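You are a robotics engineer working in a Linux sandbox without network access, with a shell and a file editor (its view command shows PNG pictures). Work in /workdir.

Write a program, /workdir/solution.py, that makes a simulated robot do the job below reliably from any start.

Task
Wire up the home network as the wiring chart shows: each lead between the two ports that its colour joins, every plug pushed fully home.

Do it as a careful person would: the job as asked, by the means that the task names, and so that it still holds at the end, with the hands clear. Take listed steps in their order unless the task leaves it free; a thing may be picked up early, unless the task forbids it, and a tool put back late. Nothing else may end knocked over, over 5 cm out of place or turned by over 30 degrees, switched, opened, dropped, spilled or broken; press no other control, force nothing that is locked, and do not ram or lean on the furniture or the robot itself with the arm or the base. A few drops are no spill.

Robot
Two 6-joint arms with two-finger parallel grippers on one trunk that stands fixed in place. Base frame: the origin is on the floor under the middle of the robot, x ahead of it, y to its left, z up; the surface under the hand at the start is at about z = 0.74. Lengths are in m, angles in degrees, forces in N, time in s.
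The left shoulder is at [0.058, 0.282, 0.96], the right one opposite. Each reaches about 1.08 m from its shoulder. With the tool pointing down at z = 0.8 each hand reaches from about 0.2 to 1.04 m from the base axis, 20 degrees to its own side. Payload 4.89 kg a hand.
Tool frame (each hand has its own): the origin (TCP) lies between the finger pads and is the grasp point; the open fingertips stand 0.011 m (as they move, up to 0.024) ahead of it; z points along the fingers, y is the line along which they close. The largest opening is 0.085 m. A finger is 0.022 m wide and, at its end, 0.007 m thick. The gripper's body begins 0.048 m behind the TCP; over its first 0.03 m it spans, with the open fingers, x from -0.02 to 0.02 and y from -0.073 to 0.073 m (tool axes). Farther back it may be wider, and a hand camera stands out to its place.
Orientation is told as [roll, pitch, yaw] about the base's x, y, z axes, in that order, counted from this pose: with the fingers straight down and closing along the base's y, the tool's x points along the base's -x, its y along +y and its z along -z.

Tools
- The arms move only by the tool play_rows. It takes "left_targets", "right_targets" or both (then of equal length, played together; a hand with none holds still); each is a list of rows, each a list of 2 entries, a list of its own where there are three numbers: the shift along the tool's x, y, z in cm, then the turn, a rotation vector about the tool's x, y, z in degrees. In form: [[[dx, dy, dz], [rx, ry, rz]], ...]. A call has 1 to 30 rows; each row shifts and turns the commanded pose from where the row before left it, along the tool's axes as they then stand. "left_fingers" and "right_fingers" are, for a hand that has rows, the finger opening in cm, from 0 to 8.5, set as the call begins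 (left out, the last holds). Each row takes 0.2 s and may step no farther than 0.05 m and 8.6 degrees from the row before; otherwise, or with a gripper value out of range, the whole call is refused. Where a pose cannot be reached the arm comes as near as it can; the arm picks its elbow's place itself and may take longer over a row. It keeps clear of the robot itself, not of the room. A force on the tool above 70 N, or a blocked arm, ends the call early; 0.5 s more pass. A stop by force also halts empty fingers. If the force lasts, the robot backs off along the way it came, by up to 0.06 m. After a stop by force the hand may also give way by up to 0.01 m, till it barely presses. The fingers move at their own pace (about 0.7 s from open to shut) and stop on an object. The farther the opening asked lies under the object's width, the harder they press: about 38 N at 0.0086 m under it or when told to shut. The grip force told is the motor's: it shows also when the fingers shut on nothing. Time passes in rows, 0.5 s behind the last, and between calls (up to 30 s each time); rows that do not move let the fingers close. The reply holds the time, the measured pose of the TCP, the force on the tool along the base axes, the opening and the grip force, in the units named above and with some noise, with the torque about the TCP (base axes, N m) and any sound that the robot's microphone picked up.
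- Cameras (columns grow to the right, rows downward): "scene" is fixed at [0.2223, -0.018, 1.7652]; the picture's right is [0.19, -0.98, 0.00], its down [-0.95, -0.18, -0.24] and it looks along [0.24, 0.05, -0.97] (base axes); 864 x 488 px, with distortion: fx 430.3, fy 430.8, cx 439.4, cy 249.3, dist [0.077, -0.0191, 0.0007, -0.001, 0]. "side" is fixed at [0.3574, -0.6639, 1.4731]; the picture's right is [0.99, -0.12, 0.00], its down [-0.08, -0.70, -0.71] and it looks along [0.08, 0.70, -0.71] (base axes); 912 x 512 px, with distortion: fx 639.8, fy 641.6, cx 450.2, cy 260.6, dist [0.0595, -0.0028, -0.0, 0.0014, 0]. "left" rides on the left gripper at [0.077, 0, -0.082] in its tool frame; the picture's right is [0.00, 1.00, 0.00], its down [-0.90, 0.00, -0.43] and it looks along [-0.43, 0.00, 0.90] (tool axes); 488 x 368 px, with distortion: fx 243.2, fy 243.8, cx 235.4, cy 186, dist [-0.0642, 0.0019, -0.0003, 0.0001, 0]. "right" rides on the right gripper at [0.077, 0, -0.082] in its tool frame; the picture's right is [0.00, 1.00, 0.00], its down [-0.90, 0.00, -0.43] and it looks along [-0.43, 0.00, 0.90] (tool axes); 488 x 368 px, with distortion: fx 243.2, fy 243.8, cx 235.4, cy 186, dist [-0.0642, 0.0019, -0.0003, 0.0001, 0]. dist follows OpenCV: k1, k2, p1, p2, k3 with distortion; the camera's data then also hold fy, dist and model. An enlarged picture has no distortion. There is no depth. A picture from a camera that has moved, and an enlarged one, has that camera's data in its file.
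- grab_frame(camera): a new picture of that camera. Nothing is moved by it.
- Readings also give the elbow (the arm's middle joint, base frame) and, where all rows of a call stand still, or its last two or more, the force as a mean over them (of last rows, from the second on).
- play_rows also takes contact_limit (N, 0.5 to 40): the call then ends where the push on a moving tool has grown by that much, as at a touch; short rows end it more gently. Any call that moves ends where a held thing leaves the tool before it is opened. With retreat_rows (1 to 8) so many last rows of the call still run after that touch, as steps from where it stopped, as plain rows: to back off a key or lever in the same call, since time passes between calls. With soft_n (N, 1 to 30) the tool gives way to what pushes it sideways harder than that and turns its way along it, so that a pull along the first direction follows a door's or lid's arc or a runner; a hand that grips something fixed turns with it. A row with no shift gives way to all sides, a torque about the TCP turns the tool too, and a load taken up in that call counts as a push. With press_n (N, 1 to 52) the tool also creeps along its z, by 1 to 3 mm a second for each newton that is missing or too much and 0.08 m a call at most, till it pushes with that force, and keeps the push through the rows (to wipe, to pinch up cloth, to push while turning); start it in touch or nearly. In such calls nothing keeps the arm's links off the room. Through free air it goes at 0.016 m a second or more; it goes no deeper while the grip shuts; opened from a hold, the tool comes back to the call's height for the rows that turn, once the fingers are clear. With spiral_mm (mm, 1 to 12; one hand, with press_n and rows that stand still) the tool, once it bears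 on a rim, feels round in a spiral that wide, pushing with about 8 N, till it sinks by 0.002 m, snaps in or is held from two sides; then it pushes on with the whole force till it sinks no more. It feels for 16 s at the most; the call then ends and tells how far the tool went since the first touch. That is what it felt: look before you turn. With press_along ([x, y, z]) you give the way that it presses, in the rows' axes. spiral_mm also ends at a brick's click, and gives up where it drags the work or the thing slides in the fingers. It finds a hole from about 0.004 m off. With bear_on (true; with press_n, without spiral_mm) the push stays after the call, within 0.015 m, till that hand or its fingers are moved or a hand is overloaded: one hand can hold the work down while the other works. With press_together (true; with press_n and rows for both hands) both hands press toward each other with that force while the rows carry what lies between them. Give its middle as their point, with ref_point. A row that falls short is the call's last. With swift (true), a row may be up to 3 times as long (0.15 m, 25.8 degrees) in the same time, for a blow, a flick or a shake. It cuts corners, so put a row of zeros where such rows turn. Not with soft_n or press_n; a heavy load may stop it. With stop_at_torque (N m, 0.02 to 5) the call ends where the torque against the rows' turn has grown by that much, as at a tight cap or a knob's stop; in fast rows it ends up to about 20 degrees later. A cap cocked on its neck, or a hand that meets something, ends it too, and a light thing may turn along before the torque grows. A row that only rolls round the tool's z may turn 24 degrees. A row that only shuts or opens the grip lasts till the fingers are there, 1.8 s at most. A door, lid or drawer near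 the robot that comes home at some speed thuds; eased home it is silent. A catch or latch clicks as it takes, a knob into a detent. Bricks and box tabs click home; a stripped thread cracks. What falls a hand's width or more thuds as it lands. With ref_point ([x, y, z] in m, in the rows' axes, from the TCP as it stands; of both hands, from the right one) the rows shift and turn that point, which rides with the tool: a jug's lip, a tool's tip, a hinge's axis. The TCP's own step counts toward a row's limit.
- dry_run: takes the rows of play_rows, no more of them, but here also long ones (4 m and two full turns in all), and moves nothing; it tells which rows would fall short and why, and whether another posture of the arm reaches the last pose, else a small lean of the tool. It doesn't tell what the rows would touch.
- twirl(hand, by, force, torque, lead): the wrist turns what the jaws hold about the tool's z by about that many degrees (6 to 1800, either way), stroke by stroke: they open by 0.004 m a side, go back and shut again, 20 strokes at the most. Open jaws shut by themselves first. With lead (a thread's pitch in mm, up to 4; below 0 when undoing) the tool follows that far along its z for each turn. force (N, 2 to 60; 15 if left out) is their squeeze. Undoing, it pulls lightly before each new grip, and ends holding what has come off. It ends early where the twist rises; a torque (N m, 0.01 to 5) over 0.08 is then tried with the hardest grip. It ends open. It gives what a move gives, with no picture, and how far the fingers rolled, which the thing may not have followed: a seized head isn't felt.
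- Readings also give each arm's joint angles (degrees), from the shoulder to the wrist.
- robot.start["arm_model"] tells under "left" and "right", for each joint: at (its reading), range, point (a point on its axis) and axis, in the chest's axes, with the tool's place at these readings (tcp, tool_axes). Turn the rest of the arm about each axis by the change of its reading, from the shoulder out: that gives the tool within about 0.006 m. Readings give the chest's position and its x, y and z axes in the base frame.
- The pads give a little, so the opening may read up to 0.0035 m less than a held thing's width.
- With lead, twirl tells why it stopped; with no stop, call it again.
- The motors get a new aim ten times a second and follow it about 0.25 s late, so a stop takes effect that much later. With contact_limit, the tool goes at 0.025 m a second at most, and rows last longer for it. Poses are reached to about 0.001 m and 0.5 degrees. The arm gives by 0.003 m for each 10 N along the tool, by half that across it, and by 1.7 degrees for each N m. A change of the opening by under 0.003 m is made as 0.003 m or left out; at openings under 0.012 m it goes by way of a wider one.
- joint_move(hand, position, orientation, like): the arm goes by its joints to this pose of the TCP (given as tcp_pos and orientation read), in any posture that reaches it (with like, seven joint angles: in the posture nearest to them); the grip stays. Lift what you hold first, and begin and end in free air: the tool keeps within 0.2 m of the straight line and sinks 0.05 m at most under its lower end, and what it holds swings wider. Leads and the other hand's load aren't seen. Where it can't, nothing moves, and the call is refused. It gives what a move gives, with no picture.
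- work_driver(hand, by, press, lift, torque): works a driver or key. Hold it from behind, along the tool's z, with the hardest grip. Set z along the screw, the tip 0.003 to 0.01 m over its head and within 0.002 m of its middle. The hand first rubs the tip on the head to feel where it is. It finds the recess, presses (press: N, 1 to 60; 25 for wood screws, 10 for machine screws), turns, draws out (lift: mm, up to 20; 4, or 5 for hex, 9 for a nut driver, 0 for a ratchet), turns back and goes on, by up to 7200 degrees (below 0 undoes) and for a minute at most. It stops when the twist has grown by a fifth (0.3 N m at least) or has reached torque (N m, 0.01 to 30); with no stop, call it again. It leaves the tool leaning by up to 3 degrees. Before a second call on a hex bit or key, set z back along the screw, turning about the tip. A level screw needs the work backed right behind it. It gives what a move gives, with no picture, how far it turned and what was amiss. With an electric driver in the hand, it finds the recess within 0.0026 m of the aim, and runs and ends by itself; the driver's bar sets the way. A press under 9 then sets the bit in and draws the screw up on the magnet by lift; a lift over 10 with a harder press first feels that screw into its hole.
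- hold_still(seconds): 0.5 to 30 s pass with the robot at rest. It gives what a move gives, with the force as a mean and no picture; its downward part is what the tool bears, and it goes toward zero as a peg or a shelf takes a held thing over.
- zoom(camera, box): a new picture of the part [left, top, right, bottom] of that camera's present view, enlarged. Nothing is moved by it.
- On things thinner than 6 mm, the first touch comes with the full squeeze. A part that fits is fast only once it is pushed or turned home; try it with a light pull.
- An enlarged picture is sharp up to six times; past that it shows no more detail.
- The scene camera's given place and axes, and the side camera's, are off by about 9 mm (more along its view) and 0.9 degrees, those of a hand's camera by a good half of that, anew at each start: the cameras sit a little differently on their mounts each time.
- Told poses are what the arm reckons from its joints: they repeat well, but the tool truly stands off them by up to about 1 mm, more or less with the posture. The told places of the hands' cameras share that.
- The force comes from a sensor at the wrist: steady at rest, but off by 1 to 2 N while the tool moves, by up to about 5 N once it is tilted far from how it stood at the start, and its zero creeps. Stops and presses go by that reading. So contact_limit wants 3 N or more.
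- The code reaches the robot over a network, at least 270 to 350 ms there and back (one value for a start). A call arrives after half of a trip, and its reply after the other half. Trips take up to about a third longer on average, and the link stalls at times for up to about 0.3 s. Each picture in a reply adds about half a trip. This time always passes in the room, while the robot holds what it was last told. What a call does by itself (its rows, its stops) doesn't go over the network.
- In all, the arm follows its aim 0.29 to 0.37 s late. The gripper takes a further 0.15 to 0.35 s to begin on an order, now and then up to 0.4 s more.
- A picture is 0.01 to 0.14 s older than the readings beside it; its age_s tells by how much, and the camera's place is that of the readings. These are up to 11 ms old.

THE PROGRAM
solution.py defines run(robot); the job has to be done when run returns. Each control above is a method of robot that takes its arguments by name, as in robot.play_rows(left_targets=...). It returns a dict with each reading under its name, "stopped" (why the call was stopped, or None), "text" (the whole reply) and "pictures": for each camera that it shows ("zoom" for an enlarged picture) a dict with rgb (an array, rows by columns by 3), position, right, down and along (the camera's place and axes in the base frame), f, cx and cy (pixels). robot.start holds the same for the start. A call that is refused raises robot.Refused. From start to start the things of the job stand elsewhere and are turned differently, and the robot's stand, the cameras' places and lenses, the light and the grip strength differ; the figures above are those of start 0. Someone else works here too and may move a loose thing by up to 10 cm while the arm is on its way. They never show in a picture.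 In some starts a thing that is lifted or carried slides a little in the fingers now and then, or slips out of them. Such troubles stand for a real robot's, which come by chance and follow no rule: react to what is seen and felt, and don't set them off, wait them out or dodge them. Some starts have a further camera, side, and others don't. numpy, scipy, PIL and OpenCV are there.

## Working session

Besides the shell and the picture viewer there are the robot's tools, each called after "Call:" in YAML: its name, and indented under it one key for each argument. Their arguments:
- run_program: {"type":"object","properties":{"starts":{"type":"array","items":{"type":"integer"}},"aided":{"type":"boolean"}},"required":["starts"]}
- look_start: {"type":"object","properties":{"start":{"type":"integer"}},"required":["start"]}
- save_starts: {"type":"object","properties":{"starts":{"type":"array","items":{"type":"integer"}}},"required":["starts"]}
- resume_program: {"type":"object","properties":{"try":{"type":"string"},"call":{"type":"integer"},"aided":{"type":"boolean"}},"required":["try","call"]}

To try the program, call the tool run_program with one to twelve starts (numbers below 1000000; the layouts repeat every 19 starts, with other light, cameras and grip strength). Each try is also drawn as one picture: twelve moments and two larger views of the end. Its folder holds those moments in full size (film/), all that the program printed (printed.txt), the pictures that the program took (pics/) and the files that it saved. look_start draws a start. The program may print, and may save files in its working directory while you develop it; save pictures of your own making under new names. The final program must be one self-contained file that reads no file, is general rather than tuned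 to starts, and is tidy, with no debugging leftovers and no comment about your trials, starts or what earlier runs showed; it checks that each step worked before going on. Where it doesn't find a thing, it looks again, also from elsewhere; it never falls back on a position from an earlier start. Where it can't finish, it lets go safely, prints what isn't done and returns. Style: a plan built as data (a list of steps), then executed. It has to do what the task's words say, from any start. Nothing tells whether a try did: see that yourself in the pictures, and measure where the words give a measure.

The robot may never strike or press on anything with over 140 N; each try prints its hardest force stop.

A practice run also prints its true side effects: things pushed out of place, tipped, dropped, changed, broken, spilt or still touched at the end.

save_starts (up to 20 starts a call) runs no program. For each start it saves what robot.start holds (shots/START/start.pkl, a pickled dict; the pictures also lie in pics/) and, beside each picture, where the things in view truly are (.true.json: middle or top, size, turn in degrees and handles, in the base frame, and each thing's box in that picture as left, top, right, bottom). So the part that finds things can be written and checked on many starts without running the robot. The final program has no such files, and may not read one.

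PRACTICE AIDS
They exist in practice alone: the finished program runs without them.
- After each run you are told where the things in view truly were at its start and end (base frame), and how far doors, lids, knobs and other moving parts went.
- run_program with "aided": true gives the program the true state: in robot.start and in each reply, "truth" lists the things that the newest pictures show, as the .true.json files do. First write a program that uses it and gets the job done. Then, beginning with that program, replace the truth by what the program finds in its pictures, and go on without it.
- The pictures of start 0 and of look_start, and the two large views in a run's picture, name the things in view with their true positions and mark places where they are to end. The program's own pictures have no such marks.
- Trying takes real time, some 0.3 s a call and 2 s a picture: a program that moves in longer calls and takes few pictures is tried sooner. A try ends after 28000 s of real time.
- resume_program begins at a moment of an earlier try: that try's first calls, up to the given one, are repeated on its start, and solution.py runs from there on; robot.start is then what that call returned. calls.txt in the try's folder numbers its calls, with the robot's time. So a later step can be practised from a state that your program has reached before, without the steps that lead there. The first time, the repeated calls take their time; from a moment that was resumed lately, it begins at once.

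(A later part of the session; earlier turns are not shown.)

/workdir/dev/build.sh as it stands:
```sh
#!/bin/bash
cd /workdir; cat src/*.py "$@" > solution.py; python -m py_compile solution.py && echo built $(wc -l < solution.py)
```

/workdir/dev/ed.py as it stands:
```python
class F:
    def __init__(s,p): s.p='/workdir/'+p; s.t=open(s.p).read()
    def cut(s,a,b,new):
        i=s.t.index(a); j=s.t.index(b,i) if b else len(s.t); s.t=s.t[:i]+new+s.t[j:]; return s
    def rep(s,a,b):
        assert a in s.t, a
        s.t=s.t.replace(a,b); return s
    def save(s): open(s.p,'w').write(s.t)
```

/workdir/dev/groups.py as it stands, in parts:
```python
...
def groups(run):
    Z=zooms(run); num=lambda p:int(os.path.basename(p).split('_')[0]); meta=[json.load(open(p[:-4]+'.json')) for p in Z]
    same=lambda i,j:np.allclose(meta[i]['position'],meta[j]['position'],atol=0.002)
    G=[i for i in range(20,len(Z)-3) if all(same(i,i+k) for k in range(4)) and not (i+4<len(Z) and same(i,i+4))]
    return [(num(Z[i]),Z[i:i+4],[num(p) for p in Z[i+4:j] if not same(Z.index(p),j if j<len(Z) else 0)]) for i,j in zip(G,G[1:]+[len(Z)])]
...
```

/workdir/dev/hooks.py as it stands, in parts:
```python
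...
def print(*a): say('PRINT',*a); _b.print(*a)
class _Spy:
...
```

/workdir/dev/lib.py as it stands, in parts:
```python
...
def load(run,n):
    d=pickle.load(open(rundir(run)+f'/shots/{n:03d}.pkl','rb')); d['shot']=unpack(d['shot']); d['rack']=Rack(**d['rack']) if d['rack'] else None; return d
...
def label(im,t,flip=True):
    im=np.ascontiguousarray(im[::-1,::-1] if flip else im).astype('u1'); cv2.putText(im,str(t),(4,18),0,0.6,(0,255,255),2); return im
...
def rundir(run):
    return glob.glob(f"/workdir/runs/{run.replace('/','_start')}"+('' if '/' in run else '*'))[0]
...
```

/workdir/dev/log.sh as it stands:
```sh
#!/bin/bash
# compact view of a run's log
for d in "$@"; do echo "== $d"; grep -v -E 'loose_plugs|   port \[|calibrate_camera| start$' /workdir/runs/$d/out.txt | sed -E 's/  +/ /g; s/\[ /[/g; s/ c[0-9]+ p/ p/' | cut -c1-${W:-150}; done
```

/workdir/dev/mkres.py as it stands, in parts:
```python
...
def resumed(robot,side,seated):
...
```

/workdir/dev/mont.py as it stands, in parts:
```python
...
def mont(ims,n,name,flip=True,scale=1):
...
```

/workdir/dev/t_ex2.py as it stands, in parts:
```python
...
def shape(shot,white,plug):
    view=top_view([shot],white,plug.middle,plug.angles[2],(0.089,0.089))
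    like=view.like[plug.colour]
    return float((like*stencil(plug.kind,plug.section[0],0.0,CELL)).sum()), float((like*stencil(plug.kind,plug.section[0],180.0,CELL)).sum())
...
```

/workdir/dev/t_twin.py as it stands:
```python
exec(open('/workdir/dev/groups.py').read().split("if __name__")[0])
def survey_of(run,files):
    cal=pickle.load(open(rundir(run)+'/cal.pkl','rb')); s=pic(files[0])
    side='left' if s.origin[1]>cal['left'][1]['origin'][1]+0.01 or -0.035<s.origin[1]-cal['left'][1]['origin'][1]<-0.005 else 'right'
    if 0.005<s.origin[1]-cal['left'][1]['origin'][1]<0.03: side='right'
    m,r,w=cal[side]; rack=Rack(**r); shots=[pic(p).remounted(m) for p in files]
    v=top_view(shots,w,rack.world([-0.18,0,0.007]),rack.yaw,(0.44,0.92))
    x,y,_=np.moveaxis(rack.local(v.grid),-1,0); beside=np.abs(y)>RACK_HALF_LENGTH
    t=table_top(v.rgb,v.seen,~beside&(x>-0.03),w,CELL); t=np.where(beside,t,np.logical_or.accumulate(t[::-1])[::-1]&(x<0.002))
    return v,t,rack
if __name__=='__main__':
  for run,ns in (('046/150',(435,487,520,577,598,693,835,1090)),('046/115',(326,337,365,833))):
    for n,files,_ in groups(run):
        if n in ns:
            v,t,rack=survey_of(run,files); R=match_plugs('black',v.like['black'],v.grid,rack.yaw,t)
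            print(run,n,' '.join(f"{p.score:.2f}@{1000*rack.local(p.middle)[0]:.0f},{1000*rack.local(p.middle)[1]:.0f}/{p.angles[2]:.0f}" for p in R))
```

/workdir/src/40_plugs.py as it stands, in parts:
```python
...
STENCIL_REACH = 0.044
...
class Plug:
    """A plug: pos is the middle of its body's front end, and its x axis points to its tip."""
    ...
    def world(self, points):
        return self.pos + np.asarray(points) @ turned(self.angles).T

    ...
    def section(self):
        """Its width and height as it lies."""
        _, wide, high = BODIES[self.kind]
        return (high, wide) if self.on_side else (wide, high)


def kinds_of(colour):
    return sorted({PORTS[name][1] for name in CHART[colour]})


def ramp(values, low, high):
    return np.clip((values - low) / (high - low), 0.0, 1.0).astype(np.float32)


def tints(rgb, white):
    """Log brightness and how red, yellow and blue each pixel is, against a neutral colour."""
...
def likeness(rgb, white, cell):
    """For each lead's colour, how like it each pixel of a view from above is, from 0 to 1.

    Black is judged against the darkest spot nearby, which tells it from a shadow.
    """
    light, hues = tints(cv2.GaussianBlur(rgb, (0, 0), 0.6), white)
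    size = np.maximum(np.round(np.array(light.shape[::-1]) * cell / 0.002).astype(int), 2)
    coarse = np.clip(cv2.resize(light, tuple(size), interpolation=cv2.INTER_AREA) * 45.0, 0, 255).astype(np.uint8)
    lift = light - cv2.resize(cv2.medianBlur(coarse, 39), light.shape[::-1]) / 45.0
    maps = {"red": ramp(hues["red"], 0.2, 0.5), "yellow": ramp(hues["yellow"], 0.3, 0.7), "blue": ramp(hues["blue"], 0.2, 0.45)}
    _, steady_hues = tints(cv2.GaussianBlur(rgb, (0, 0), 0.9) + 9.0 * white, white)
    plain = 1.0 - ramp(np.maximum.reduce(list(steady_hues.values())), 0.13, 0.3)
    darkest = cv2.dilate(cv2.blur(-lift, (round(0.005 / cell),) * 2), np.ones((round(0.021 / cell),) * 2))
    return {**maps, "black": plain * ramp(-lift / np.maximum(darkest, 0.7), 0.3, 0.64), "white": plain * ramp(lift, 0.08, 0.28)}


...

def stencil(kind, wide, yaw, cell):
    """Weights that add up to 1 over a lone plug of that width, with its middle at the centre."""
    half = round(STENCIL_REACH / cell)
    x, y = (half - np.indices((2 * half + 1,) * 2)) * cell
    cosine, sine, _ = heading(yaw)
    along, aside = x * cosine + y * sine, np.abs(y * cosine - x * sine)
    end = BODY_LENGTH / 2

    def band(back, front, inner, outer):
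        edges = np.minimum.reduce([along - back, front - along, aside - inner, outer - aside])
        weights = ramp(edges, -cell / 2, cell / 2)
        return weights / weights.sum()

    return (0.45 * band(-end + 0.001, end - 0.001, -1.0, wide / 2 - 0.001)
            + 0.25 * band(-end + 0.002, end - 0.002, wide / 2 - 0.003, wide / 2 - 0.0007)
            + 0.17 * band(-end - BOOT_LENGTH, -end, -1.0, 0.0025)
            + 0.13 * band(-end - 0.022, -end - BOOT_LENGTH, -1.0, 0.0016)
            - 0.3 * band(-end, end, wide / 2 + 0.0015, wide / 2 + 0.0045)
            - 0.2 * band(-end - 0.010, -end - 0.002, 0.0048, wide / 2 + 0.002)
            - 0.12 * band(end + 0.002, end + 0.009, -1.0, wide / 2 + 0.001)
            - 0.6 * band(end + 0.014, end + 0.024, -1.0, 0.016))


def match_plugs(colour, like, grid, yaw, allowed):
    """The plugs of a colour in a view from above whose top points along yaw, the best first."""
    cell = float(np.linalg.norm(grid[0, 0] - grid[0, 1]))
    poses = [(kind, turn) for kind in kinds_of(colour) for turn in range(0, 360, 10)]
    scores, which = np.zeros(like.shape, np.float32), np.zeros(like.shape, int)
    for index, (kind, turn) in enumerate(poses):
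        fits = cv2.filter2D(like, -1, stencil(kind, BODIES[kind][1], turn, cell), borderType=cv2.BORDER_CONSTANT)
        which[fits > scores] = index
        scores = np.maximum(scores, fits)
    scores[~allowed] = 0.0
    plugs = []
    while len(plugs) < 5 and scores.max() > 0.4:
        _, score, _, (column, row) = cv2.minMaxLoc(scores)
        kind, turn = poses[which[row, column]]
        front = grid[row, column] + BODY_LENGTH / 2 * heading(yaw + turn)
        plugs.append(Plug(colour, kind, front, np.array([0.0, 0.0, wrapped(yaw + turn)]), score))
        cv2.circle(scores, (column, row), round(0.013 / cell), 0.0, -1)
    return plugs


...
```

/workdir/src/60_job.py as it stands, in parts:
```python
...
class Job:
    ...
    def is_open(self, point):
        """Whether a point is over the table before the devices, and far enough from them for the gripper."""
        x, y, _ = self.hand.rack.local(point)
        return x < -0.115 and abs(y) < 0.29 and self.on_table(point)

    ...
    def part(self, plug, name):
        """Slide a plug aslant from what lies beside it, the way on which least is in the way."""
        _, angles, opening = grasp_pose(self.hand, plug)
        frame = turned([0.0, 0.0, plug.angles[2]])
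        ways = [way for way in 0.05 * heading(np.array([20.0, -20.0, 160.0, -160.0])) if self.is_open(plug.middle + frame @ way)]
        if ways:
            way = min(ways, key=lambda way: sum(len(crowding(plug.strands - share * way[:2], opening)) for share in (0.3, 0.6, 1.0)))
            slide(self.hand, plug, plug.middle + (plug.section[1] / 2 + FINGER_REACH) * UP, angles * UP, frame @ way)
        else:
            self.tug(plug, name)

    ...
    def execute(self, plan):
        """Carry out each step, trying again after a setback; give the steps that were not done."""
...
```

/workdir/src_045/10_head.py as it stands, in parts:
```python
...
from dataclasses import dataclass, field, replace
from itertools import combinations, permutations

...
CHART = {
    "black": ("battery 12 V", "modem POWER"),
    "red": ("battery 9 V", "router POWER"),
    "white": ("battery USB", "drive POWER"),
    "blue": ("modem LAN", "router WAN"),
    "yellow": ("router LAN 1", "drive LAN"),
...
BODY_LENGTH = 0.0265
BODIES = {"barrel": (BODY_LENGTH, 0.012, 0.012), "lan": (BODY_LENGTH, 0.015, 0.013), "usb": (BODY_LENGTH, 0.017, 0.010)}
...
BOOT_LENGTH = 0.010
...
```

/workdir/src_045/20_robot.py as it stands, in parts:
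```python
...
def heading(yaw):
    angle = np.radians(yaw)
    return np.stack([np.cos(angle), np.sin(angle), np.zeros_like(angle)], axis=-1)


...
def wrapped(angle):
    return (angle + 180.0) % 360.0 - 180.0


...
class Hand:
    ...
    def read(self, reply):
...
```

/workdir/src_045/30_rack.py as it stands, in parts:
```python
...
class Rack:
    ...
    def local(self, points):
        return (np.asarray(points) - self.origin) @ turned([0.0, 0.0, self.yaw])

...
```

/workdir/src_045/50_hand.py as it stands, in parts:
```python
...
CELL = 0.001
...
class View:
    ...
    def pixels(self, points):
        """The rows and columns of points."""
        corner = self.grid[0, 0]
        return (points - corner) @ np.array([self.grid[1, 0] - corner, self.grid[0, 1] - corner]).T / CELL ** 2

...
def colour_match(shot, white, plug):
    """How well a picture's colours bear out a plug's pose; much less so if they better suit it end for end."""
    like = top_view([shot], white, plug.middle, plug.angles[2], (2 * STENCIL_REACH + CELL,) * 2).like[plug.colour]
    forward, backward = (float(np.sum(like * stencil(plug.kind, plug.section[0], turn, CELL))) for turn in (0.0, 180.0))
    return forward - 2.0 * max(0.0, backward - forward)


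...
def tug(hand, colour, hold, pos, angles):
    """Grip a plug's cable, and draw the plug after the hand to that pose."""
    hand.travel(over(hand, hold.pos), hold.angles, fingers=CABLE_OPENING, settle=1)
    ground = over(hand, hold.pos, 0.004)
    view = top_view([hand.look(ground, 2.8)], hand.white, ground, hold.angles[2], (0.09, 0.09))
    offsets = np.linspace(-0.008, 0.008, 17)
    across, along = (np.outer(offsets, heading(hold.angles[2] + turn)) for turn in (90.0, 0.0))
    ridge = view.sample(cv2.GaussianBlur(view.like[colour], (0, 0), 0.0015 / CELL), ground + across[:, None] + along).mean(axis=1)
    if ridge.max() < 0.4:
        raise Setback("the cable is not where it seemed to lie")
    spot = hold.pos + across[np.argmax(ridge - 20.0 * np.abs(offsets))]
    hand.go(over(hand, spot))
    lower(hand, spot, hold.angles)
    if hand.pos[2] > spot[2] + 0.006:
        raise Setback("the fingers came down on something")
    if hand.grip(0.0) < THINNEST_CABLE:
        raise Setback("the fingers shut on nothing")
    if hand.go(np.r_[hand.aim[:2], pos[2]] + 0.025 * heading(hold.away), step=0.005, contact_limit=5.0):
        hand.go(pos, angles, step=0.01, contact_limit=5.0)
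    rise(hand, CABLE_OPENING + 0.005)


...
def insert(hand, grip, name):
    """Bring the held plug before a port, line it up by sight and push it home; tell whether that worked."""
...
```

```bash
cd /workdir && cat > dev/t_twin2.py <<'EOF'
exec(open('/workdir/dev/t_twin.py').read().split("if __name__")[0])
from functools import lru_cache
@lru_cache(None)
def stencil2(kind,wide,yaw,cell,open_side,lean):
    half = round(STENCIL_REACH / cell)
    x, y = (half - np.indices((2 * half + 1,) * 2)) * cell
    cosine, sine, _ = heading(yaw)
    along, left = x * cosine + y * sine, y * cosine - x * sine
    aside=np.abs(left); end = BODY_LENGTH / 2; bias=1.0+lean*open_side*np.sign(left)
    def band(back, front, inner, outer):
        edges = np.minimum.reduce([along - back, front - along, aside - inner, outer - aside])
        weights = ramp(edges, -cell / 2, cell / 2)
        return weights / weights.sum()
    return (0.45 * band(-end + 0.001, end - 0.001, -1.0, wide / 2 - 0.001)
            + 0.25 * band(-end + 0.002, end - 0.002, wide / 2 - 0.003, wide / 2 - 0.0007)
            + 0.17 * band(-end - BOOT_LENGTH, -end, -1.0, 0.0025)
            + 0.13 * band(-end - 0.022, -end - BOOT_LENGTH, -1.0, 0.0016)
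            - 0.3 * bias*band(-end, end, wide / 2 + 0.0015, wide / 2 + 0.0045)
            - 0.2 * bias*band(-end - 0.010, -end - 0.002, 0.0048, wide / 2 + 0.002)
            - 0.12 * band(end + 0.002, end + 0.009, -1.0, wide / 2 + 0.001)
            - 0.6 * band(end + 0.014, end + 0.024, -1.0, 0.016)).astype('f4')
def match2(colour, like, grid, yaw, allowed,lean):
    cell=CELL
    poses = [(kind, turn,s) for kind in kinds_of(colour) for turn in range(0, 360, 10) for s in (-1,1)]
    scores, which = np.zeros(like.shape, np.float32), np.zeros(like.shape, int)
    for index, (kind, turn,s) in enumerate(poses):
        fits = cv2.filter2D(like, -1, stencil2(kind, BODIES[kind][1], turn, cell,s,lean), borderType=cv2.BORDER_CONSTANT)
        which[fits > scores] = index
        scores = np.maximum(scores, fits)
    scores[~allowed] = 0.0
    plugs = []
    while len(plugs) < 5 and scores.max() > 0.4:
        _, score, _, (column, row) = cv2.minMaxLoc(scores)
        kind, turn,_ = poses[which[row, column]]
        front = grid[row, column] + BODY_LENGTH / 2 * heading(yaw + turn)
        plugs.append(Plug(colour, kind, front, np.array([0.0, 0.0, wrapped(yaw + turn)]), score))
        cv2.circle(scores, (column, row), round(0.013 / cell), 0.0, -1)
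    return plugs
if __name__=='__main__':
  ims=[]
  for run,ns in (('046/150',(435,487,520,577,598,693,835,1090)),('046/115',(326,337,365))):
    for n,files,_ in groups(run):
        if n in ns:
            v,t,rack=survey_of(run,files); R=match2('black',v.like['black'],v.grid,rack.yaw,t,0.8)
            print(run,n,' '.join(f"{p.score:.2f}@{1000*rack.local(p.middle)[0]:.0f},{1000*rack.local(p.middle)[1]:.0f}/{p.angles[2]:.0f}" for p in R))
            if n in (520,577,598,1090,326):
                c=v.pixels(rack.world([-0.19,-0.04 if n<1000 else -0.1,0]) if n>400 else rack.world([-0.04,-0.06,0])).astype(int); sl=np.s_[max(0,c[0]-70):c[0]+70,c[1]-60:c[1]+60]
                ims.append(cv2.resize(np.vstack([np.clip(v.rgb[sl]*1.3,0,255),np.dstack([v.like['black'][sl]*255]*3)]).astype('u1'),None,fx=2,fy=2))
  mont(ims,5,'/workdir/view/show.png',False)
EOF
python dev/t_twin2.py
```

```text
Traceback (most recent call last):
  File "/workdir/dev/t_twin2.py", line 1, in <module>
    exec(open('/workdir/dev/t_twin.py').read().split("if __name__")[0])
    ~~~~^^^^^^^^^^^^^^^^^^^^^^^^^^^^^^^^^^^^^^^^^^^^^^^^^^^^^^^^^^^^^^^
  File "<string>", line 1
    exec(open('/workdir/dev/groups.py').read().split("
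                                                     ^
SyntaxError: unterminated string literal (detected at line 1)
```

View /workdir/view/show.png

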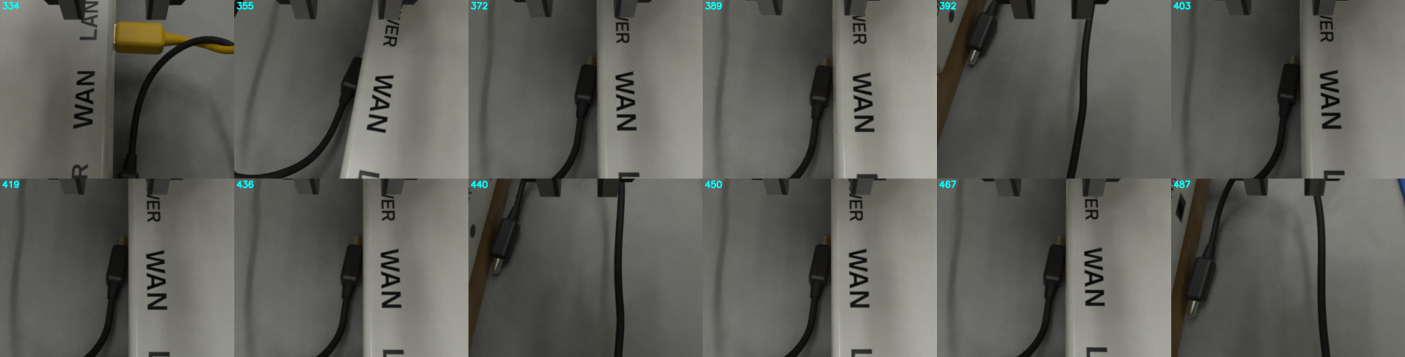

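```bash
cd /workdir && for f in dev/t_twin.py dev/t_twin2.py; do sed -i '1s/.split("if __name__")\[0\]/.rsplit("\\nif __name__",1)[0]/' $f; done && python dev/t_twin2.py
```

```text
046/150 435 0.94@-208,128/120 0.89@-192,139/100 0.70@-133,28/150 0.69@-145,37/140 0.65@-201,117/120
046/150 487 0.84@-169,-14/-170 0.73@-182,-13/-180 0.70@-218,29/-50 0.64@-94,15/30 0.64@-126,-9/-140
046/150 520 0.73@-238,-12/150 0.69@-158,-46/-140 0.64@-243,-28/170 0.64@-215,-31/-20 0.62@-191,-45/-40
046/150 577 0.71@-141,-52/-120 0.69@-225,-27/150 0.66@-160,-59/-10 0.63@-202,-46/-20 0.63@-184,-55/-40
046/150 598 0.77@-142,-51/-120 0.71@-201,-46/-20 0.70@-175,-57/-30 0.69@-160,-58/-10 0.64@-188,-51/-20
046/150 693 0.74@-142,-52/-120 0.67@-202,-46/-20 0.66@-160,-59/-10 0.64@-184,-55/-40 0.63@-225,-27/150
046/150 835 0.74@-224,-28/150 0.68@-142,-54/-120 0.67@-230,-43/170 0.66@-159,-60/-10 0.64@-185,-55/-40
046/150 1090 0.69@-172,-113/160 0.68@-153,-125/-10 0.66@-182,-126/-180 0.65@-9,50/-180 0.62@-101,-133/0
046/115 326 0.80@-2,-97/-90 0.79@-6,-31/90 0.73@-5,-44/100 0.67@1,287/-170 0.63@-4,-18/80
046/115 337 0.83@-2,-100/-90 0.78@-6,-32/90 0.70@2,278/10 0.69@-2,-19/100 0.66@-11,277/170
046/115 365 0.85@-7,-39/90 0.70@2,286/-10 0.67@-3,-26/100 0.64@-3,-81/-80 0.63@-6,-52/90
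```

View /workdir/view/show.png

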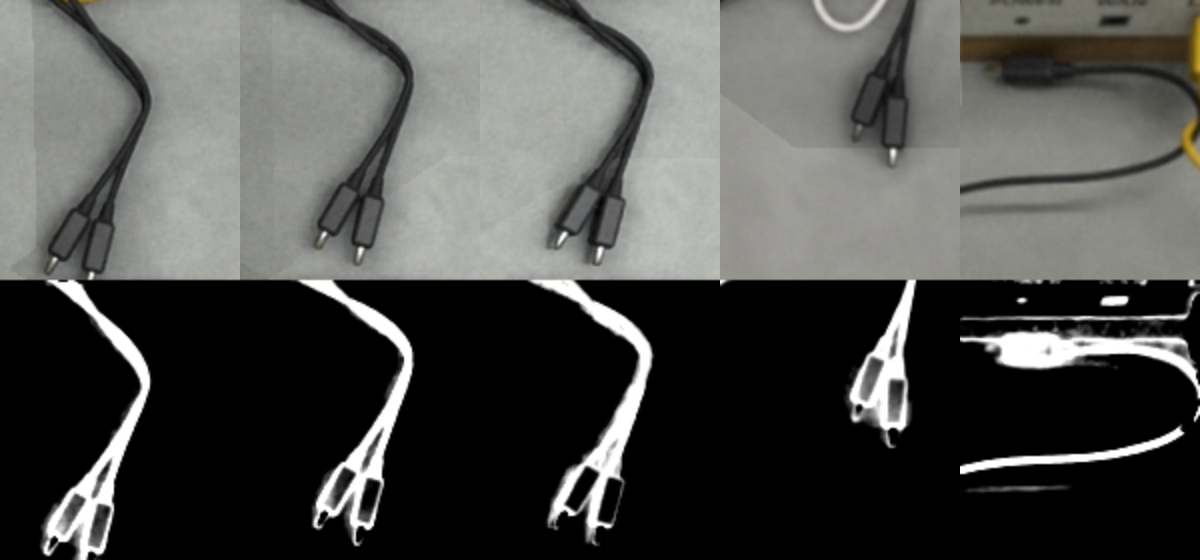

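```bash
cd /workdir && cat > dev/t_twin3.py <<'EOF'
exec(open('/workdir/dev/t_twin2.py').read().rsplit("\nif __name__",1)[0])
def black(rgb,white,mode,cell=0.001):
    light,hues=tints(cv2.GaussianBlur(rgb,(0,0),0.6),white)
    sz=np.maximum(np.round(np.array(light.shape[::-1])*cell/0.002).astype(int),2)
    coarse=np.clip(cv2.resize(light,tuple(sz),interpolation=cv2.INTER_AREA)*45.0,0,255).astype(np.uint8)
    lift=light-cv2.resize(cv2.medianBlur(coarse,39),light.shape[::-1])/45.0
    _,st=tints(cv2.GaussianBlur(rgb,(0,0),0.9)+9.0*white,white)
    plain=1.0-ramp(np.maximum.reduce(list(st.values())),0.13,0.3)
    old=plain*ramp(-lift,0.2,0.45)
    if mode=='old': return old
    darkest=cv2.dilate(cv2.blur(-lift,(5,5)),np.ones((21,21)))
    filled=cv2.morphologyEx(-lift,cv2.MORPH_CLOSE,cv2.getStructuringElement(cv2.MORPH_ELLIPSE,(13,13)))
    return np.minimum(old,ramp(filled/np.maximum(darkest,0.7),0.3,0.64))
if __name__=='__main__':
  ims=[]
  for run,ns in (('046/150',(487,520,577,598,835,1090)),('046/115',(326,365))):
    for n,files,_ in groups(run):
        if n in ns:
            v,t,rack=survey_of(run,files); w=pickle.load(open(rundir(run)+'/cal.pkl','rb'))['left'][2]
            for mode,lean in (('old',0.0),('old',0.8),('fill',0.0),('fill',0.8)):
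                R=match2('black',black(v.rgb,w,mode),v.grid,rack.yaw,t,lean)
                print(run,n,mode,lean,' '.join(f"{p.score:.2f}@{1000*rack.local(p.middle)[0]:.0f},{1000*rack.local(p.middle)[1]:.0f}/{p.angles[2]:.0f}" for p in R[:4]))
EOF
python dev/t_twin3.py
```

```text
046/150 487 old 0.0 0.85@-169,-13/-170 0.76@-183,-11/-40 0.69@-231,64/120 0.69@-239,44/140
046/150 487 old 0.8 0.89@-170,-12/-170 0.89@-239,44/140 0.86@-230,63/120 0.81@-183,-11/170
046/150 487 fill 0.0 0.83@-169,-14/-170 0.72@-240,46/140 0.70@-229,58/120 0.68@-182,-13/-180
046/150 487 fill 0.8 0.91@-240,46/140 0.88@-229,58/120 0.84@-169,-14/-170 0.75@-223,46/110
046/150 520 old 0.0 0.86@-156,-43/-140 0.77@-174,-48/-20 0.69@-243,-28/170 0.69@-241,-8/150
046/150 520 old 0.8 0.89@-243,-28/170 0.88@-155,-43/-140 0.85@-233,-12/140 0.81@-174,-48/-20
046/150 520 fill 0.0 0.70@-244,-27/170 0.69@-159,-46/-140 0.69@-238,-12/150 0.64@-147,-40/-130
046/150 520 fill 0.8 0.89@-241,-28/170 0.86@-237,-12/150 0.74@-220,-30/0 0.70@-254,-24/160
046/150 577 old 0.0 0.82@-141,-50/-120 0.81@-167,-59/-20 0.71@-225,-25/150 0.69@-151,-59/-130
046/150 577 old 0.8 0.87@-224,-26/150 0.87@-228,-43/170 0.84@-146,-54/-130 0.83@-165,-60/-20
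046/150 577 fill 0.0 0.72@-225,-27/150 0.70@-141,-52/-120 0.66@-230,-42/170 0.65@-160,-59/-10
046/150 577 fill 0.8 0.90@-224,-27/150 0.85@-229,-42/170 0.75@-213,-34/140 0.71@-141,-52/-120
046/150 598 old 0.0 0.87@-142,-50/-120 0.79@-164,-59/-20 0.71@-228,-43/170 0.69@-151,-60/-130
046/150 598 old 0.8 0.91@-146,-54/-130 0.91@-228,-43/170 0.86@-160,-59/-10 0.83@-223,-24/150
046/150 598 fill 0.0 0.77@-142,-51/-120 0.67@-159,-58/-10 0.66@-176,-57/-30 0.66@-225,-26/150
046/150 598 fill 0.8 0.83@-224,-26/150 0.78@-142,-51/-120 0.70@-175,-57/-30 0.70@-213,-33/140
046/150 835 old 0.0 0.80@-141,-50/-120 0.80@-166,-60/-20 0.72@-230,-43/170 0.70@-225,-26/150
046/150 835 old 0.8 0.91@-230,-43/170 0.88@-223,-27/150 0.84@-161,-60/-10 0.80@-141,-50/-120
046/150 835 fill 0.0 0.72@-224,-28/150 0.69@-230,-42/170 0.67@-141,-52/-120 0.65@-173,-61/-30
046/150 835 fill 0.8 0.91@-224,-28/150 0.88@-228,-43/170 0.74@-213,-35/140 0.70@-203,-45/-50
046/150 1090 old 0.0 0.72@-101,-133/0 0.71@-181,-127/-180 0.66@-169,-111/150 0.63@-10,49/-180
046/150 1090 old 0.8 0.90@-180,-128/-180 0.85@-167,-112/150 0.76@-101,-133/0 0.73@-156,-126/10
046/150 1090 fill 0.0 0.72@-182,-126/-180 0.71@-164,-116/150 0.65@-177,-111/160 0.65@-101,-133/0
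046/150 1090 fill 0.8 0.90@-181,-126/-180 0.88@-168,-113/150 0.76@-159,-124/10 0.72@-181,-108/160
046/115 326 old 0.0 0.85@-2,-97/-90 0.67@-5,-24/80 0.62@-8,-109/-110 0.60@2,281/-10
046/115 326 old 0.8 0.88@-2,-98/-90 0.82@-8,-28/90 0.71@1,287/-170 0.69@-2,-16/100
046/115 326 fill 0.0 0.85@-2,-97/-90 0.66@-6,-36/100 0.62@-8,-109/-110 0.62@-4,-23/80
046/115 326 fill 0.8 0.87@-2,-98/-90 0.80@-6,-31/90 0.71@-5,-44/100 0.70@1,287/-170
046/115 365 old 0.0 0.66@-3,-29/100 0.63@-3,-94/-90 0.63@2,286/-10 0.59@-8,-42/90
046/115 365 old 0.8 0.81@-8,-38/90 0.75@-3,-25/100 0.71@2,286/-10 0.70@-4,-96/-100
046/115 365 fill 0.0 0.66@-3,-93/-90 0.65@-3,-32/100 0.65@2,286/-10 0.58@-7,-45/90
046/115 365 fill 0.8 0.83@-7,-38/90 0.73@2,286/-10 0.71@-4,-96/-100 0.69@-3,-25/100
```

```bash
cd /workdir && cat > dev/t_twin4.py <<'EOF'
exec(open('/workdir/dev/t_twin3.py').read().rsplit("\nif __name__",1)[0])
from multiprocessing import Pool
cv2.setNumThreads(1)
def one(run):
    out=[]; w=pickle.load(open(rundir(run)+'/cal.pkl','rb'))['left'][2]
    for n,files,_ in groups(run)[1::4]:
        v,t,rack=survey_of(run,files); x=rack.local(v.grid)[...,0]
        for c in CHART:
            Lo,Ln=(black(v.rgb,w,'old'),black(v.rgb,w,'fill')) if c=='black' else (v.like[c],)*2
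            O=match_plugs(c,Lo,v.grid,rack.yaw,t&(x<-0.003)); N=match2(c,Ln,v.grid,rack.yaw,t&(x<-0.003),0.8)
            def crop(p):
                im=np.clip(v.rgb*1.3,0,255).astype('u1').copy(); a,b=v.pixels(np.array([p.middle,p.world([0.01,0,0])]))[:,::-1].astype(int)
                cv2.line(im,tuple(map(int,a)),tuple(map(int,b)),(255,0,255),1)
                return cv2.getRectSubPix(im,(90,90),(float(a[0]),float(a[1])))
            out.append((run,n,c,[(p.middle,p.angles[2],p.score,crop(p)) for p in O[:3]],[(p.middle,p.angles[2],p.score,crop(p)) for p in N[:3]]))
    return out
if __name__=='__main__':
    runs=[os.path.basename(os.path.dirname(p)).replace('_start','/') for p in sorted(glob.glob('/workdir/runs/04[56]_start*/cal.pkl'))]
    pickle.dump(sum(Pool(2).map(one,runs,1),[]),open('/tmp/twin.pkl','wb'))
EOF
time timeout 575 python dev/t_twin4.py; cat > dev/t_twin5.py <<'EOF'
exec(open('/workdir/dev/lib.py').read())
R=pickle.load(open('/tmp/twin.pkl','rb')); ims=[]; same=lambda a,b:np.linalg.norm(a[0]-b[0])<0.007 and abs(wrapped(a[1]-b[1]))<35
lost=0;kept=0
for run,n,c,O,N in R:
    for o in O[:2]:
        if o[2]>0.72:
            if any(same(o,p) for p in N[:2]): kept+=1
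            else: lost+=1; ims.append(label(cv2.resize(o[3],None,fx=1.3,fy=1.3),f'L{o[2]:.2f}{c[0:3]}',False))
    for p in N[:2]:
        if p[2]>0.78 and not any(same(o,p) and o[2]>0.72 for o in O[:2]): ims.append(label(cv2.resize(p[3],None,fx=1.3,fy=1.3),f'N{p[2]:.2f}{c[0:3]}',False))
print(len(R),kept,lost,len(ims)); mont(ims[:72],12,'/workdir/view/show.png',False)
EOF
python dev/t_twin5.py
```

```text
real	9m35.016s
user	0m0.644s
sys	0m0.063s
Traceback (most recent call last):
  File "/workdir/dev/t_twin5.py", line 2, in <module>
    R=pickle.load(open('/tmp/twin.pkl','rb')); ims=[]; same=lambda a,b:np.linalg.norm(a[0]-b[0])<0.007 and abs(wrapped(a[1]-b[1]))<35
                  ~~~~^^^^^^^^^^^^^^^^^^^^^^
FileNotFoundError: [Errno 2] No such file or directory: '/tmp/twin.pkl'
```

View /workdir/view/show.png

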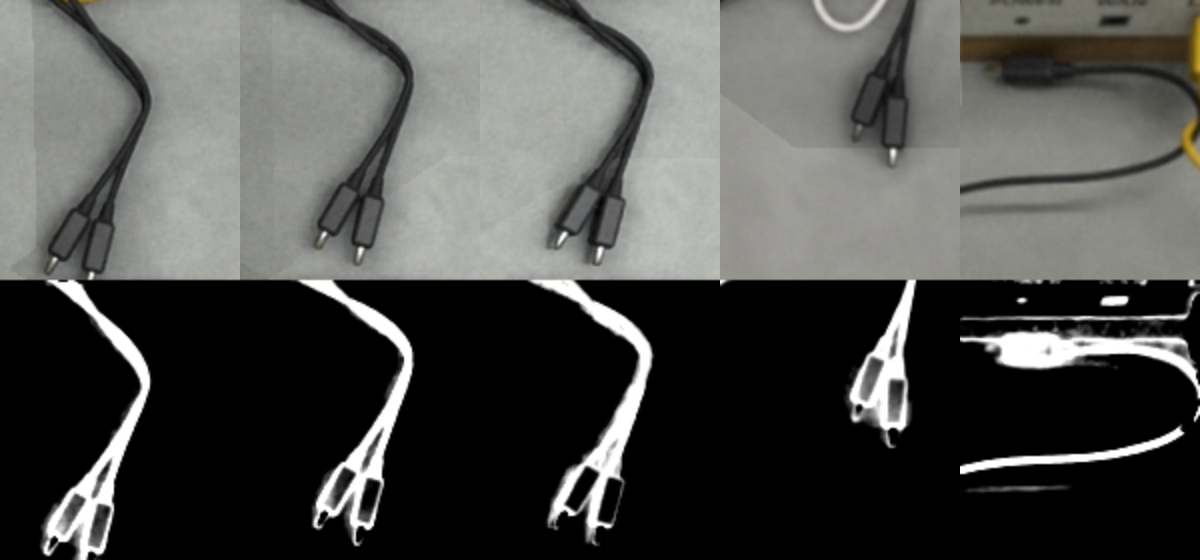

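```bash
cd /workdir && pkill -f t_twin4; python - <<'EOF'
s=open('/workdir/dev/t_twin4.py').read()
s=s[:s.index("if __name__=='__main__':")]+'''if __name__=='__main__':
    runs=[os.path.basename(os.path.dirname(p)).replace('_start','/') for p in sorted(glob.glob('/workdir/runs/04[56]_start*/cal.pkl'))]
    k=int(sys.argv[1]); R=[]
    for run in runs[k::2]:
        t=time.time(); R+=one(run); print(run,len(R),round(time.time()-t),flush=True); pickle.dump(R,open(f'/tmp/twin{k}.pkl','wb'))
'''
open('/workdir/dev/t_twin4.py','w').write(s)
s=open('/workdir/dev/t_twin5.py').read().replace("R=pickle.load(open('/tmp/twin.pkl','rb'))","R=sum((pickle.load(open(f'/tmp/twin{k}.pkl','rb')) for k in (0,1)),[])")
open('/workdir/dev/t_twin5.py','w').write(s)
EOF
export OMP_NUM_THREADS=1 OPENBLAS_NUM_THREADS=1; (nohup python dev/t_twin4.py 0 > /tmp/tw0.log 2>&1 &); (nohup python dev/t_twin4.py 1 > /tmp/tw1.log 2>&1 &); sleep 400; cat /tmp/tw0.log /tmp/tw1.log
```

```text
045/108 25 57
045/71 40 34
045/75 75 81
045/79 95 46
045/85 120 57
045/96 170 115
045/131 25 58
045/73 45 46
045/76 65 45
045/83 80 34
045/87 100 45
045/97 115 34
046/104 145 65
```

```bash
cd /workdir && cat > /tmp/e4.py <<'EOF'
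import sys; sys.path.insert(0,'/workdir/dev')
from ed import F
F('src/40_plugs.py').rep('''    Black is judged against the darkest spot nearby, which tells it from a shadow.
''','''    Unlike a shadow, black is nearly as dark as the darkest spot nearby, or is a shiny face with such a rim.
''').rep('''    return {**maps, "black": plain * ramp(-lift / np.maximum(darkest, 0.7), 0.3, 0.64), "white": plain * ramp(lift, 0.08, 0.28)}''',
'''    filled = cv2.morphologyEx(-lift, cv2.MORPH_CLOSE, cv2.getStructuringElement(cv2.MORPH_ELLIPSE, (round(0.013 / cell),) * 2))
    black = np.minimum(plain * ramp(-lift, 0.2, 0.45), ramp(filled / np.maximum(darkest, 0.7), 0.3, 0.64))
    return {**maps, "black": black, "white": plain * ramp(lift, 0.08, 0.28)}''').rep('''def stencil(kind, wide, yaw, cell):
    """Weights that add up to 1 over a lone plug of that width, with its middle at the centre."""''','''def stencil(kind, wide, yaw, cell, free_side):
    """Weights that add up to 1 over a lone plug of that width, with its middle at the centre.

    One side has to be free of its colour; at the other may lie the lead's second plug.
    """''').rep('''    along, aside = x * cosine + y * sine, np.abs(y * cosine - x * sine)
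    end = BODY_LENGTH / 2
''','''    along, left = x * cosine + y * sine, y * cosine - x * sine
    end, aside, beside = BODY_LENGTH / 2, np.abs(left), 1.0 + 0.8 * free_side * np.sign(left)
''').rep("- 0.3 * band(-end, end,","- 0.3 * beside * band(-end, end,").rep("- 0.2 * band(-end - 0.010,","- 0.2 * beside * band(-end - 0.010,").rep(
'''    poses = [(kind, turn) for kind in kinds_of(colour) for turn in range(0, 360, 10)]''','''    poses = list(product(kinds_of(colour), range(0, 360, 10), (-1, 1)))''').rep(
'''    for index, (kind, turn) in enumerate(poses):
        fits = cv2.filter2D(like, -1, stencil(kind, BODIES[kind][1], turn, cell), borderType''','''    for index, (kind, turn, side) in enumerate(poses):
        fits = cv2.filter2D(like, -1, stencil(kind, BODIES[kind][1], turn, cell, side), borderType''').rep(
"        kind, turn = poses[which[row, column]]","        kind, turn, _ = poses[which[row, column]]").save()
F('src/10_head.py').rep("combinations, permutations","combinations, permutations, product").save()
F('src/50_hand.py').rep("stencil(plug.kind, plug.section[0], turn, CELL)","stencil(plug.kind, plug.section[0], turn, CELL, 0)").rep(
'''    offsets = np.linspace(-0.008, 0.008, 17)
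    across, along = (np.outer(offsets, heading(hold.angles[2] + turn)) for turn in (90.0, 0.0))
''','''    offsets = np.linspace(-0.02, 0.02, 41)
    across, along = np.outer(offsets, heading(hold.angles[2] + 90.0)), np.outer(0.4 * offsets, heading(hold.angles[2]))
''').save()
EOF
sleep 200; cat /tmp/tw0.log /tmp/tw1.log | wc -l; pgrep -f t_twin4 | wc -l; python /tmp/e4.py; python dev/mkres.py 046/150 0.608 0.0608 | tail -1 | cut -c1-900; python dev/mkres.py 046/115 0.658 0.0098 | tail -1 | cut -c1-900
```

```text
18
1
[(69, 52, 'L'), (99, 75, 'L'), (121, 93, 'L'), (142, 110, 'L'), (162, 127, 'L'), (203, 165, 'L'), (240, 198, 'L'), (264, 220, 'L'), (286, 241, 'L'), (322, 274, 'L'), (340, 291, 'L'), (374, 323, 'L'), (395, 343, 'L'), (430, 376, 'L'), (453, 398, 'L'), (475, 419, 'L'), (487, 431, 'L'), (498, 441, 'R'), (520, 462, 'R'), (530, 472, 'L'), (547, 488, 'L'), (557, 498, 'R'), (577, 517, 'R'), (587, 527, 'L'), (598, 537, 'L'), (608, 547, 'L'), (618, 557, 'L'), (628, 567, 'R'), (639, 577, 'L'), (649, 587, 'L'), (657, 595, 'R'), (668, 605, 'L'), (678, 615, 'L'), (688, 625, 'L'), (726, 662, 'L'), (764, 699, 'R'), (802, 736, 'R'), (835, 768, 'R'), (849, 782, 'L'), (859, 792, 'R'), (870, 802, 'L'), (880, 812, 'L'), (890, 822, 'R'), (909, 841, 'R'), (920, 851, 'L'), (930, 861, 'L'), (942, 873, 'L'), (952, 883, 'L'), (963, 893, 'R'), (986, 916, 'L'), (1001, 931, 'L'), (1012, 941, 'L'), (1022, 951, 'R'), 
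[(69, 52, 'L'), (102, 78, 'L'), (141, 111, 'L'), (167, 132, 'R'), (194, 156, 'R'), (224, 182, 'R'), (246, 202, 'R'), (282, 235, 'R'), (326, 277, 'L'), (337, 287, 'L'), (348, 297, 'R'), (365, 313, 'R'), (382, 329, 'R'), (395, 342, 'L'), (412, 358, 'L'), (429, 374, 'L'), (443, 387, 'L'), (460, 403, 'L'), (476, 419, 'L'), (490, 432, 'R'), (508, 449, 'L'), (525, 465, 'L'), (541, 481, 'L'), (558, 497, 'L'), (575, 513, 'L'), (591, 529, 'L'), (631, 568, 'L'), (665, 601, 'L'), (681, 616, 'L'), (715, 649, 'L'), (752, 685, 'R'), (790, 722, 'R'), (833, 764, 'L'), (843, 774, 'L'), (853, 784, 'R'), (863, 794, 'L'), (873, 804, 'L'), (884, 814, 'R'), (898, 828, 'R'), (908, 838, 'R')]
```

```bash
cd /workdir && sleep 45; pgrep -f "t_twin4.py" | wc -l; python dev/t_twin5.py
```

```text
0
535 650 18 60
```

View /workdir/view/show.png

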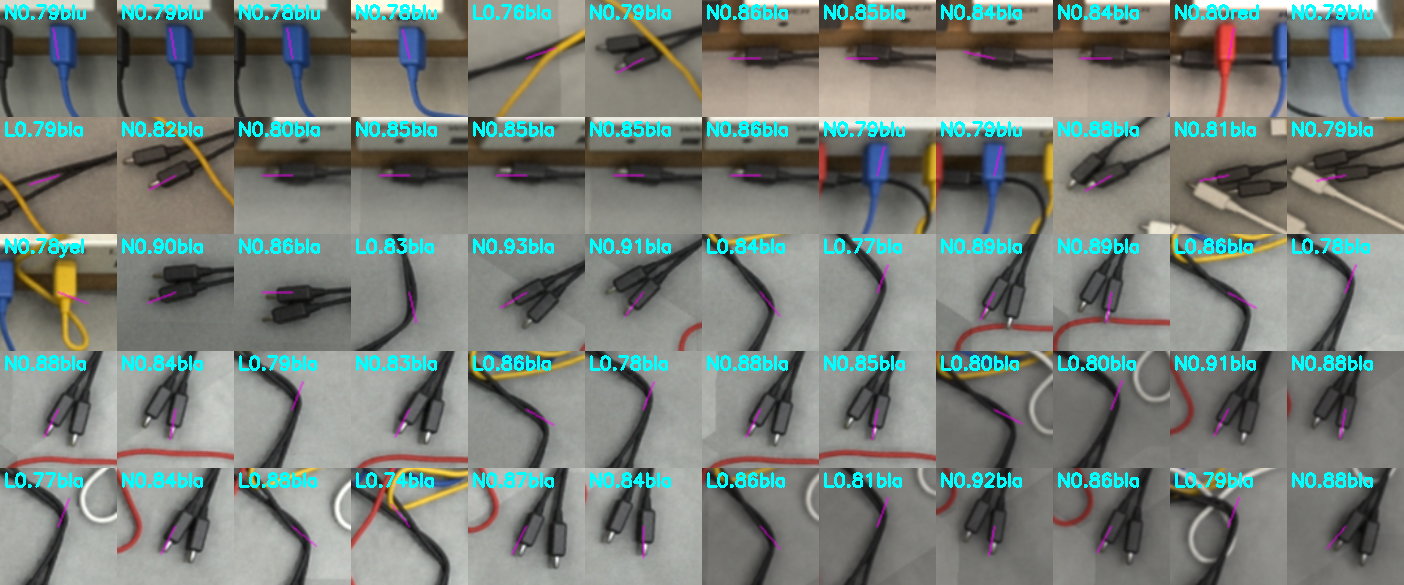

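```bash
cd /workdir && cat > /tmp/e5.py <<'EOF'
import sys; sys.path.insert(0,'/workdir/dev')
from ed import F
F('src/60_job.py').rep('''        """Slide a plug aslant from what lies beside it, the way on which least is in the way."""
''','''        """Slide a plug from what lies beside it, the way on which least is in the way; sideways only if it may roll."""
''').rep('''        ways = [way for way in 0.05 * heading(np.array([20.0, -20.0, 160.0, -160.0])) if self.is_open(plug.middle + frame @ way)]
''','''        turns = [20.0, -20.0, 160.0, -160.0] + ([85.0, -85.0] if plug.kind == "barrel" else [])
        ways = [way for way in heading(np.array(turns)) * [0.05, 0.04, 0.0] if self.is_open(plug.middle + frame @ way)]
''').save()
EOF
python /tmp/e5.py; cat > dev/exp6.py <<'EOF'

def run(robot):
    job=resumed(_Spy(robot),'left',['router LAN 1','drive LAN','router WAN','modem LAN'])
    try: print(job.execute([("connect","black","modem POWER"),("connect","black","battery 12 V")]))
    except SystemError: print('limit')
    print(sorted(job.seated))
LIMIT=2200
EOF
sed -n 517p runs/046_start150/calls.txt; dev/build.sh dev/hooks.py dev/state_046_150.py dev/exp6.py
```

```text
517 1369.7 s play_rows
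built 1774
```

Call:
resume_program:
  try: "046_start150"
  call: 517

```text
start 150: the program ran to its end; ended at 1816 s after 171 calls; force stops 0; side effects: none; picture: runs/047_start150/film.png
truly, at the start (base frame, m): black lead middle [0.477, 0.193, 0.744]; black plug middle [0.402, 0.312, 0.746], turned 21.0 degrees; black plug middle [0.44, 0.33, 0.746], turned 26.0 degrees; red lead middle [0.322, -0.035, 0.742]; red plug middle [0.3, -0.174, 0.746], turned 179.0 degrees; red plug middle [0.34, -0.175, 0.746], turned 179.0 degrees; white lead middle [0.252, 0.217, 0.739]; white plug middle [0.299, 0.35, 0.745], turned -28.0 degrees; white plug middle [0.334, 0.332, 0.746], turned -28.0 degrees; blue lead middle [0.561, 0.028, 0.742]; blue plug middle [0.513, -0.107, 0.746], turned 169.0 degrees; blue plug middle [0.552, -0.115, 0.746], turned 169.0 degrees; yellow lead middle [0.5, 0.228, 0.743]; yellow plug middle [0.555, 0.359, 0.746], turned -30.0 degrees; yellow plug middle [0.59, 0.339, 0.746], turned -31.0 degrees; wiring chart middle [0.839, 0.065, 0.948], turned -90.0 degrees
truly, at the end (base frame, m): black lead middle [0.547, 0.18, 0.781]; black plug middle [0.595, 0.327, 0.786], turned -89.0 degrees; black plug middle [0.595, 0.2, 0.786], turned -62.0 degrees; red lead middle [0.322, -0.035, 0.742]; red plug middle [0.3, -0.174, 0.746], turned 179.0 degrees; red plug middle [0.34, -0.175, 0.746], turned 179.0 degrees; white lead middle [0.252, 0.217, 0.739]; white plug middle [0.299, 0.35, 0.745], turned -28.0 degrees; white plug middle [0.334, 0.332, 0.746], turned -28.0 degrees; blue lead middle [0.527, 0.098, 0.756]; blue plug middle [0.596, 0.282, 0.786], turned -88.0 degrees; blue plug middle [0.596,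 -0.008, 0.786], turned -89.0 degrees; yellow lead middle [0.54, -0.046, 0.774]; yellow plug middle [0.596, -0.052, 0.786], turned -90.0 degrees; yellow plug middle [0.596, -0.211, 0.786], turned -92.0 degrees; wiring chart middle [0.839, 0.065, 0.948], turned -90.0 degrees
connect black, modem POWER: the fingers came down on something
connect black, modem POWER: no loose plug where one seemed to lie
[]
['battery 12 V', 'drive LAN', 'modem LAN', 'modem POWER', 'router LAN 1', 'router WAN']
```

```bash
cd /workdir; W=165 dev/log.sh 047_start150 | grep -v "stop at" | head -50
```

```text
== 047_start150
[1386 p6] examine left -> <black barrel [377.7 17.4 746.5] [1.3 -0. 165.7] s0.74> no truth
[1386 p6] moves ['part']
[1410 p6] slide left [0.378 0.017 0.776] [0. 0. -194.287] [-0.014 -0.038 0. ] -> None 
[1439 p12] examine left -> <black barrel [376.3 30.5 746.5] [0.2 -0. 153.3] s0.69> no truth
[1448 p12] pick left <black barrel [376.3 30.5 746.5] [0.2 -0. 153.3] s0.69> SETBACK the fingers came down on something
[1448 p12] PRINT connect black, modem POWER: the fingers came down on something
[1483 p18] examine left -> <black barrel [377.5 31. 748.3] [-8.5 -8. 150.7] s0.74> no truth
[1483 p18] moves ['tug', 'fetch']
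[1503 p19] cable width 0.0035 z 24.2
[1517 p19] tug left black <hold [434. 3.] away -11 len 0.063> [0.493 -0.084 0.782] [0. 0. -44.89] -> None 
[1538 p25] examine left <black barrel [510.1 -72.2 747.5] [0. 0. -90.] s0.83> SETBACK no loose plug where one seemed to lie
[1538 p25] PRINT connect black, modem POWER: no loose plug where one seemed to lie
[1565 p31] examine left -> <black barrel [442.7 -43.5 746.5] [-4. 0. 141.3] s0.87> no truth
[1565 p31] moves ['tug', 'fetch']
[1584 p32] cable width 0.0032 z 24.1
[1597 p32] tug left black <hold [481. -73.] away -34 len 0.048> [0.485 -0.154 0.782] [0. 0. -68.867] -> None 
[1622 p38] examine left -> <black barrel [502.3 -118.9 746.5] [-0. -0. -170.5] s0.66> no truth
[1622 p38] moves ['part']
[1648 p38] slide left [0.502 -0.119 0.776] [0. 0. -170.46] [-0.044 -0.021 0. ] -> None 
[1674 p44] examine left -> <black barrel [437.6 -56.1 746.5] [2.3 -0. 117.8] s0.68> no truth
[1687 p45] pick left -> <grip [13.83 0. -18.93] p0.5 roll0> w 0.0122 z 24.7 s0.63 no truth
[1713 p46] measure_grip left -> (<grip [13.82 1.05 -19.06] p0.6 roll0> ) s0.72 moved [-0. 1. -0.1] [0.1 0.2 -0.4] no truth
[1731 p46] push dy,dz [-0.9 -0.8] [0.2 0.5] gap:force 11.0:1 7.8:3 5.5:9 3.8:15 -0.4:14 -0.5:25 -0.6:36 -0.7:2
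[1737 p46] insert left modem POWER -> True 
[1739 p47] plug_in_port left black modem POWER -> <black barrel [595. 327.7 786.5] [0. 0. -0.3] s0.72> gap -0.3
[1760 p53] examine left -> <black barrel [457. 63.8 746.5] [-0.7 -0. 56.2] s0.72> no truth
[1773 p54] pick left -> <grip [14.51 -0. -19.8 ] p-0.2 roll0> w 0.0122 z 25.8 s0.78 no truth
[1790 p55] measure_grip left -> (<grip [14.45 0.22 -19.91] p-0.1 roll0> ) s0.72 moved [-0.1 0.2 -0.1] [0.1 0.1 -0.5] no truth
[1808 p55] push dy,dz [-0.1 -0.4] [0.6 0.7] gap:force 11.0:1 8.1:3 6.1:9 4.7:16 3.2:24 -0.8:25 -0.9:36 -1.0:4
[1814 p55] insert left battery 12 V -> True 
[1815 p56] plug_in_port left black battery 12 V -> <black barrel [596.8 200.6 786.5] [0. -0. 0.4] s0.67> gap -2.1
[1815 p56] PRINT []
[1815 p56] PRINT ['battery 12 V', 'drive LAN', 'modem LAN', 'modem POWER', 'router LAN 1', 'router WAN']
```

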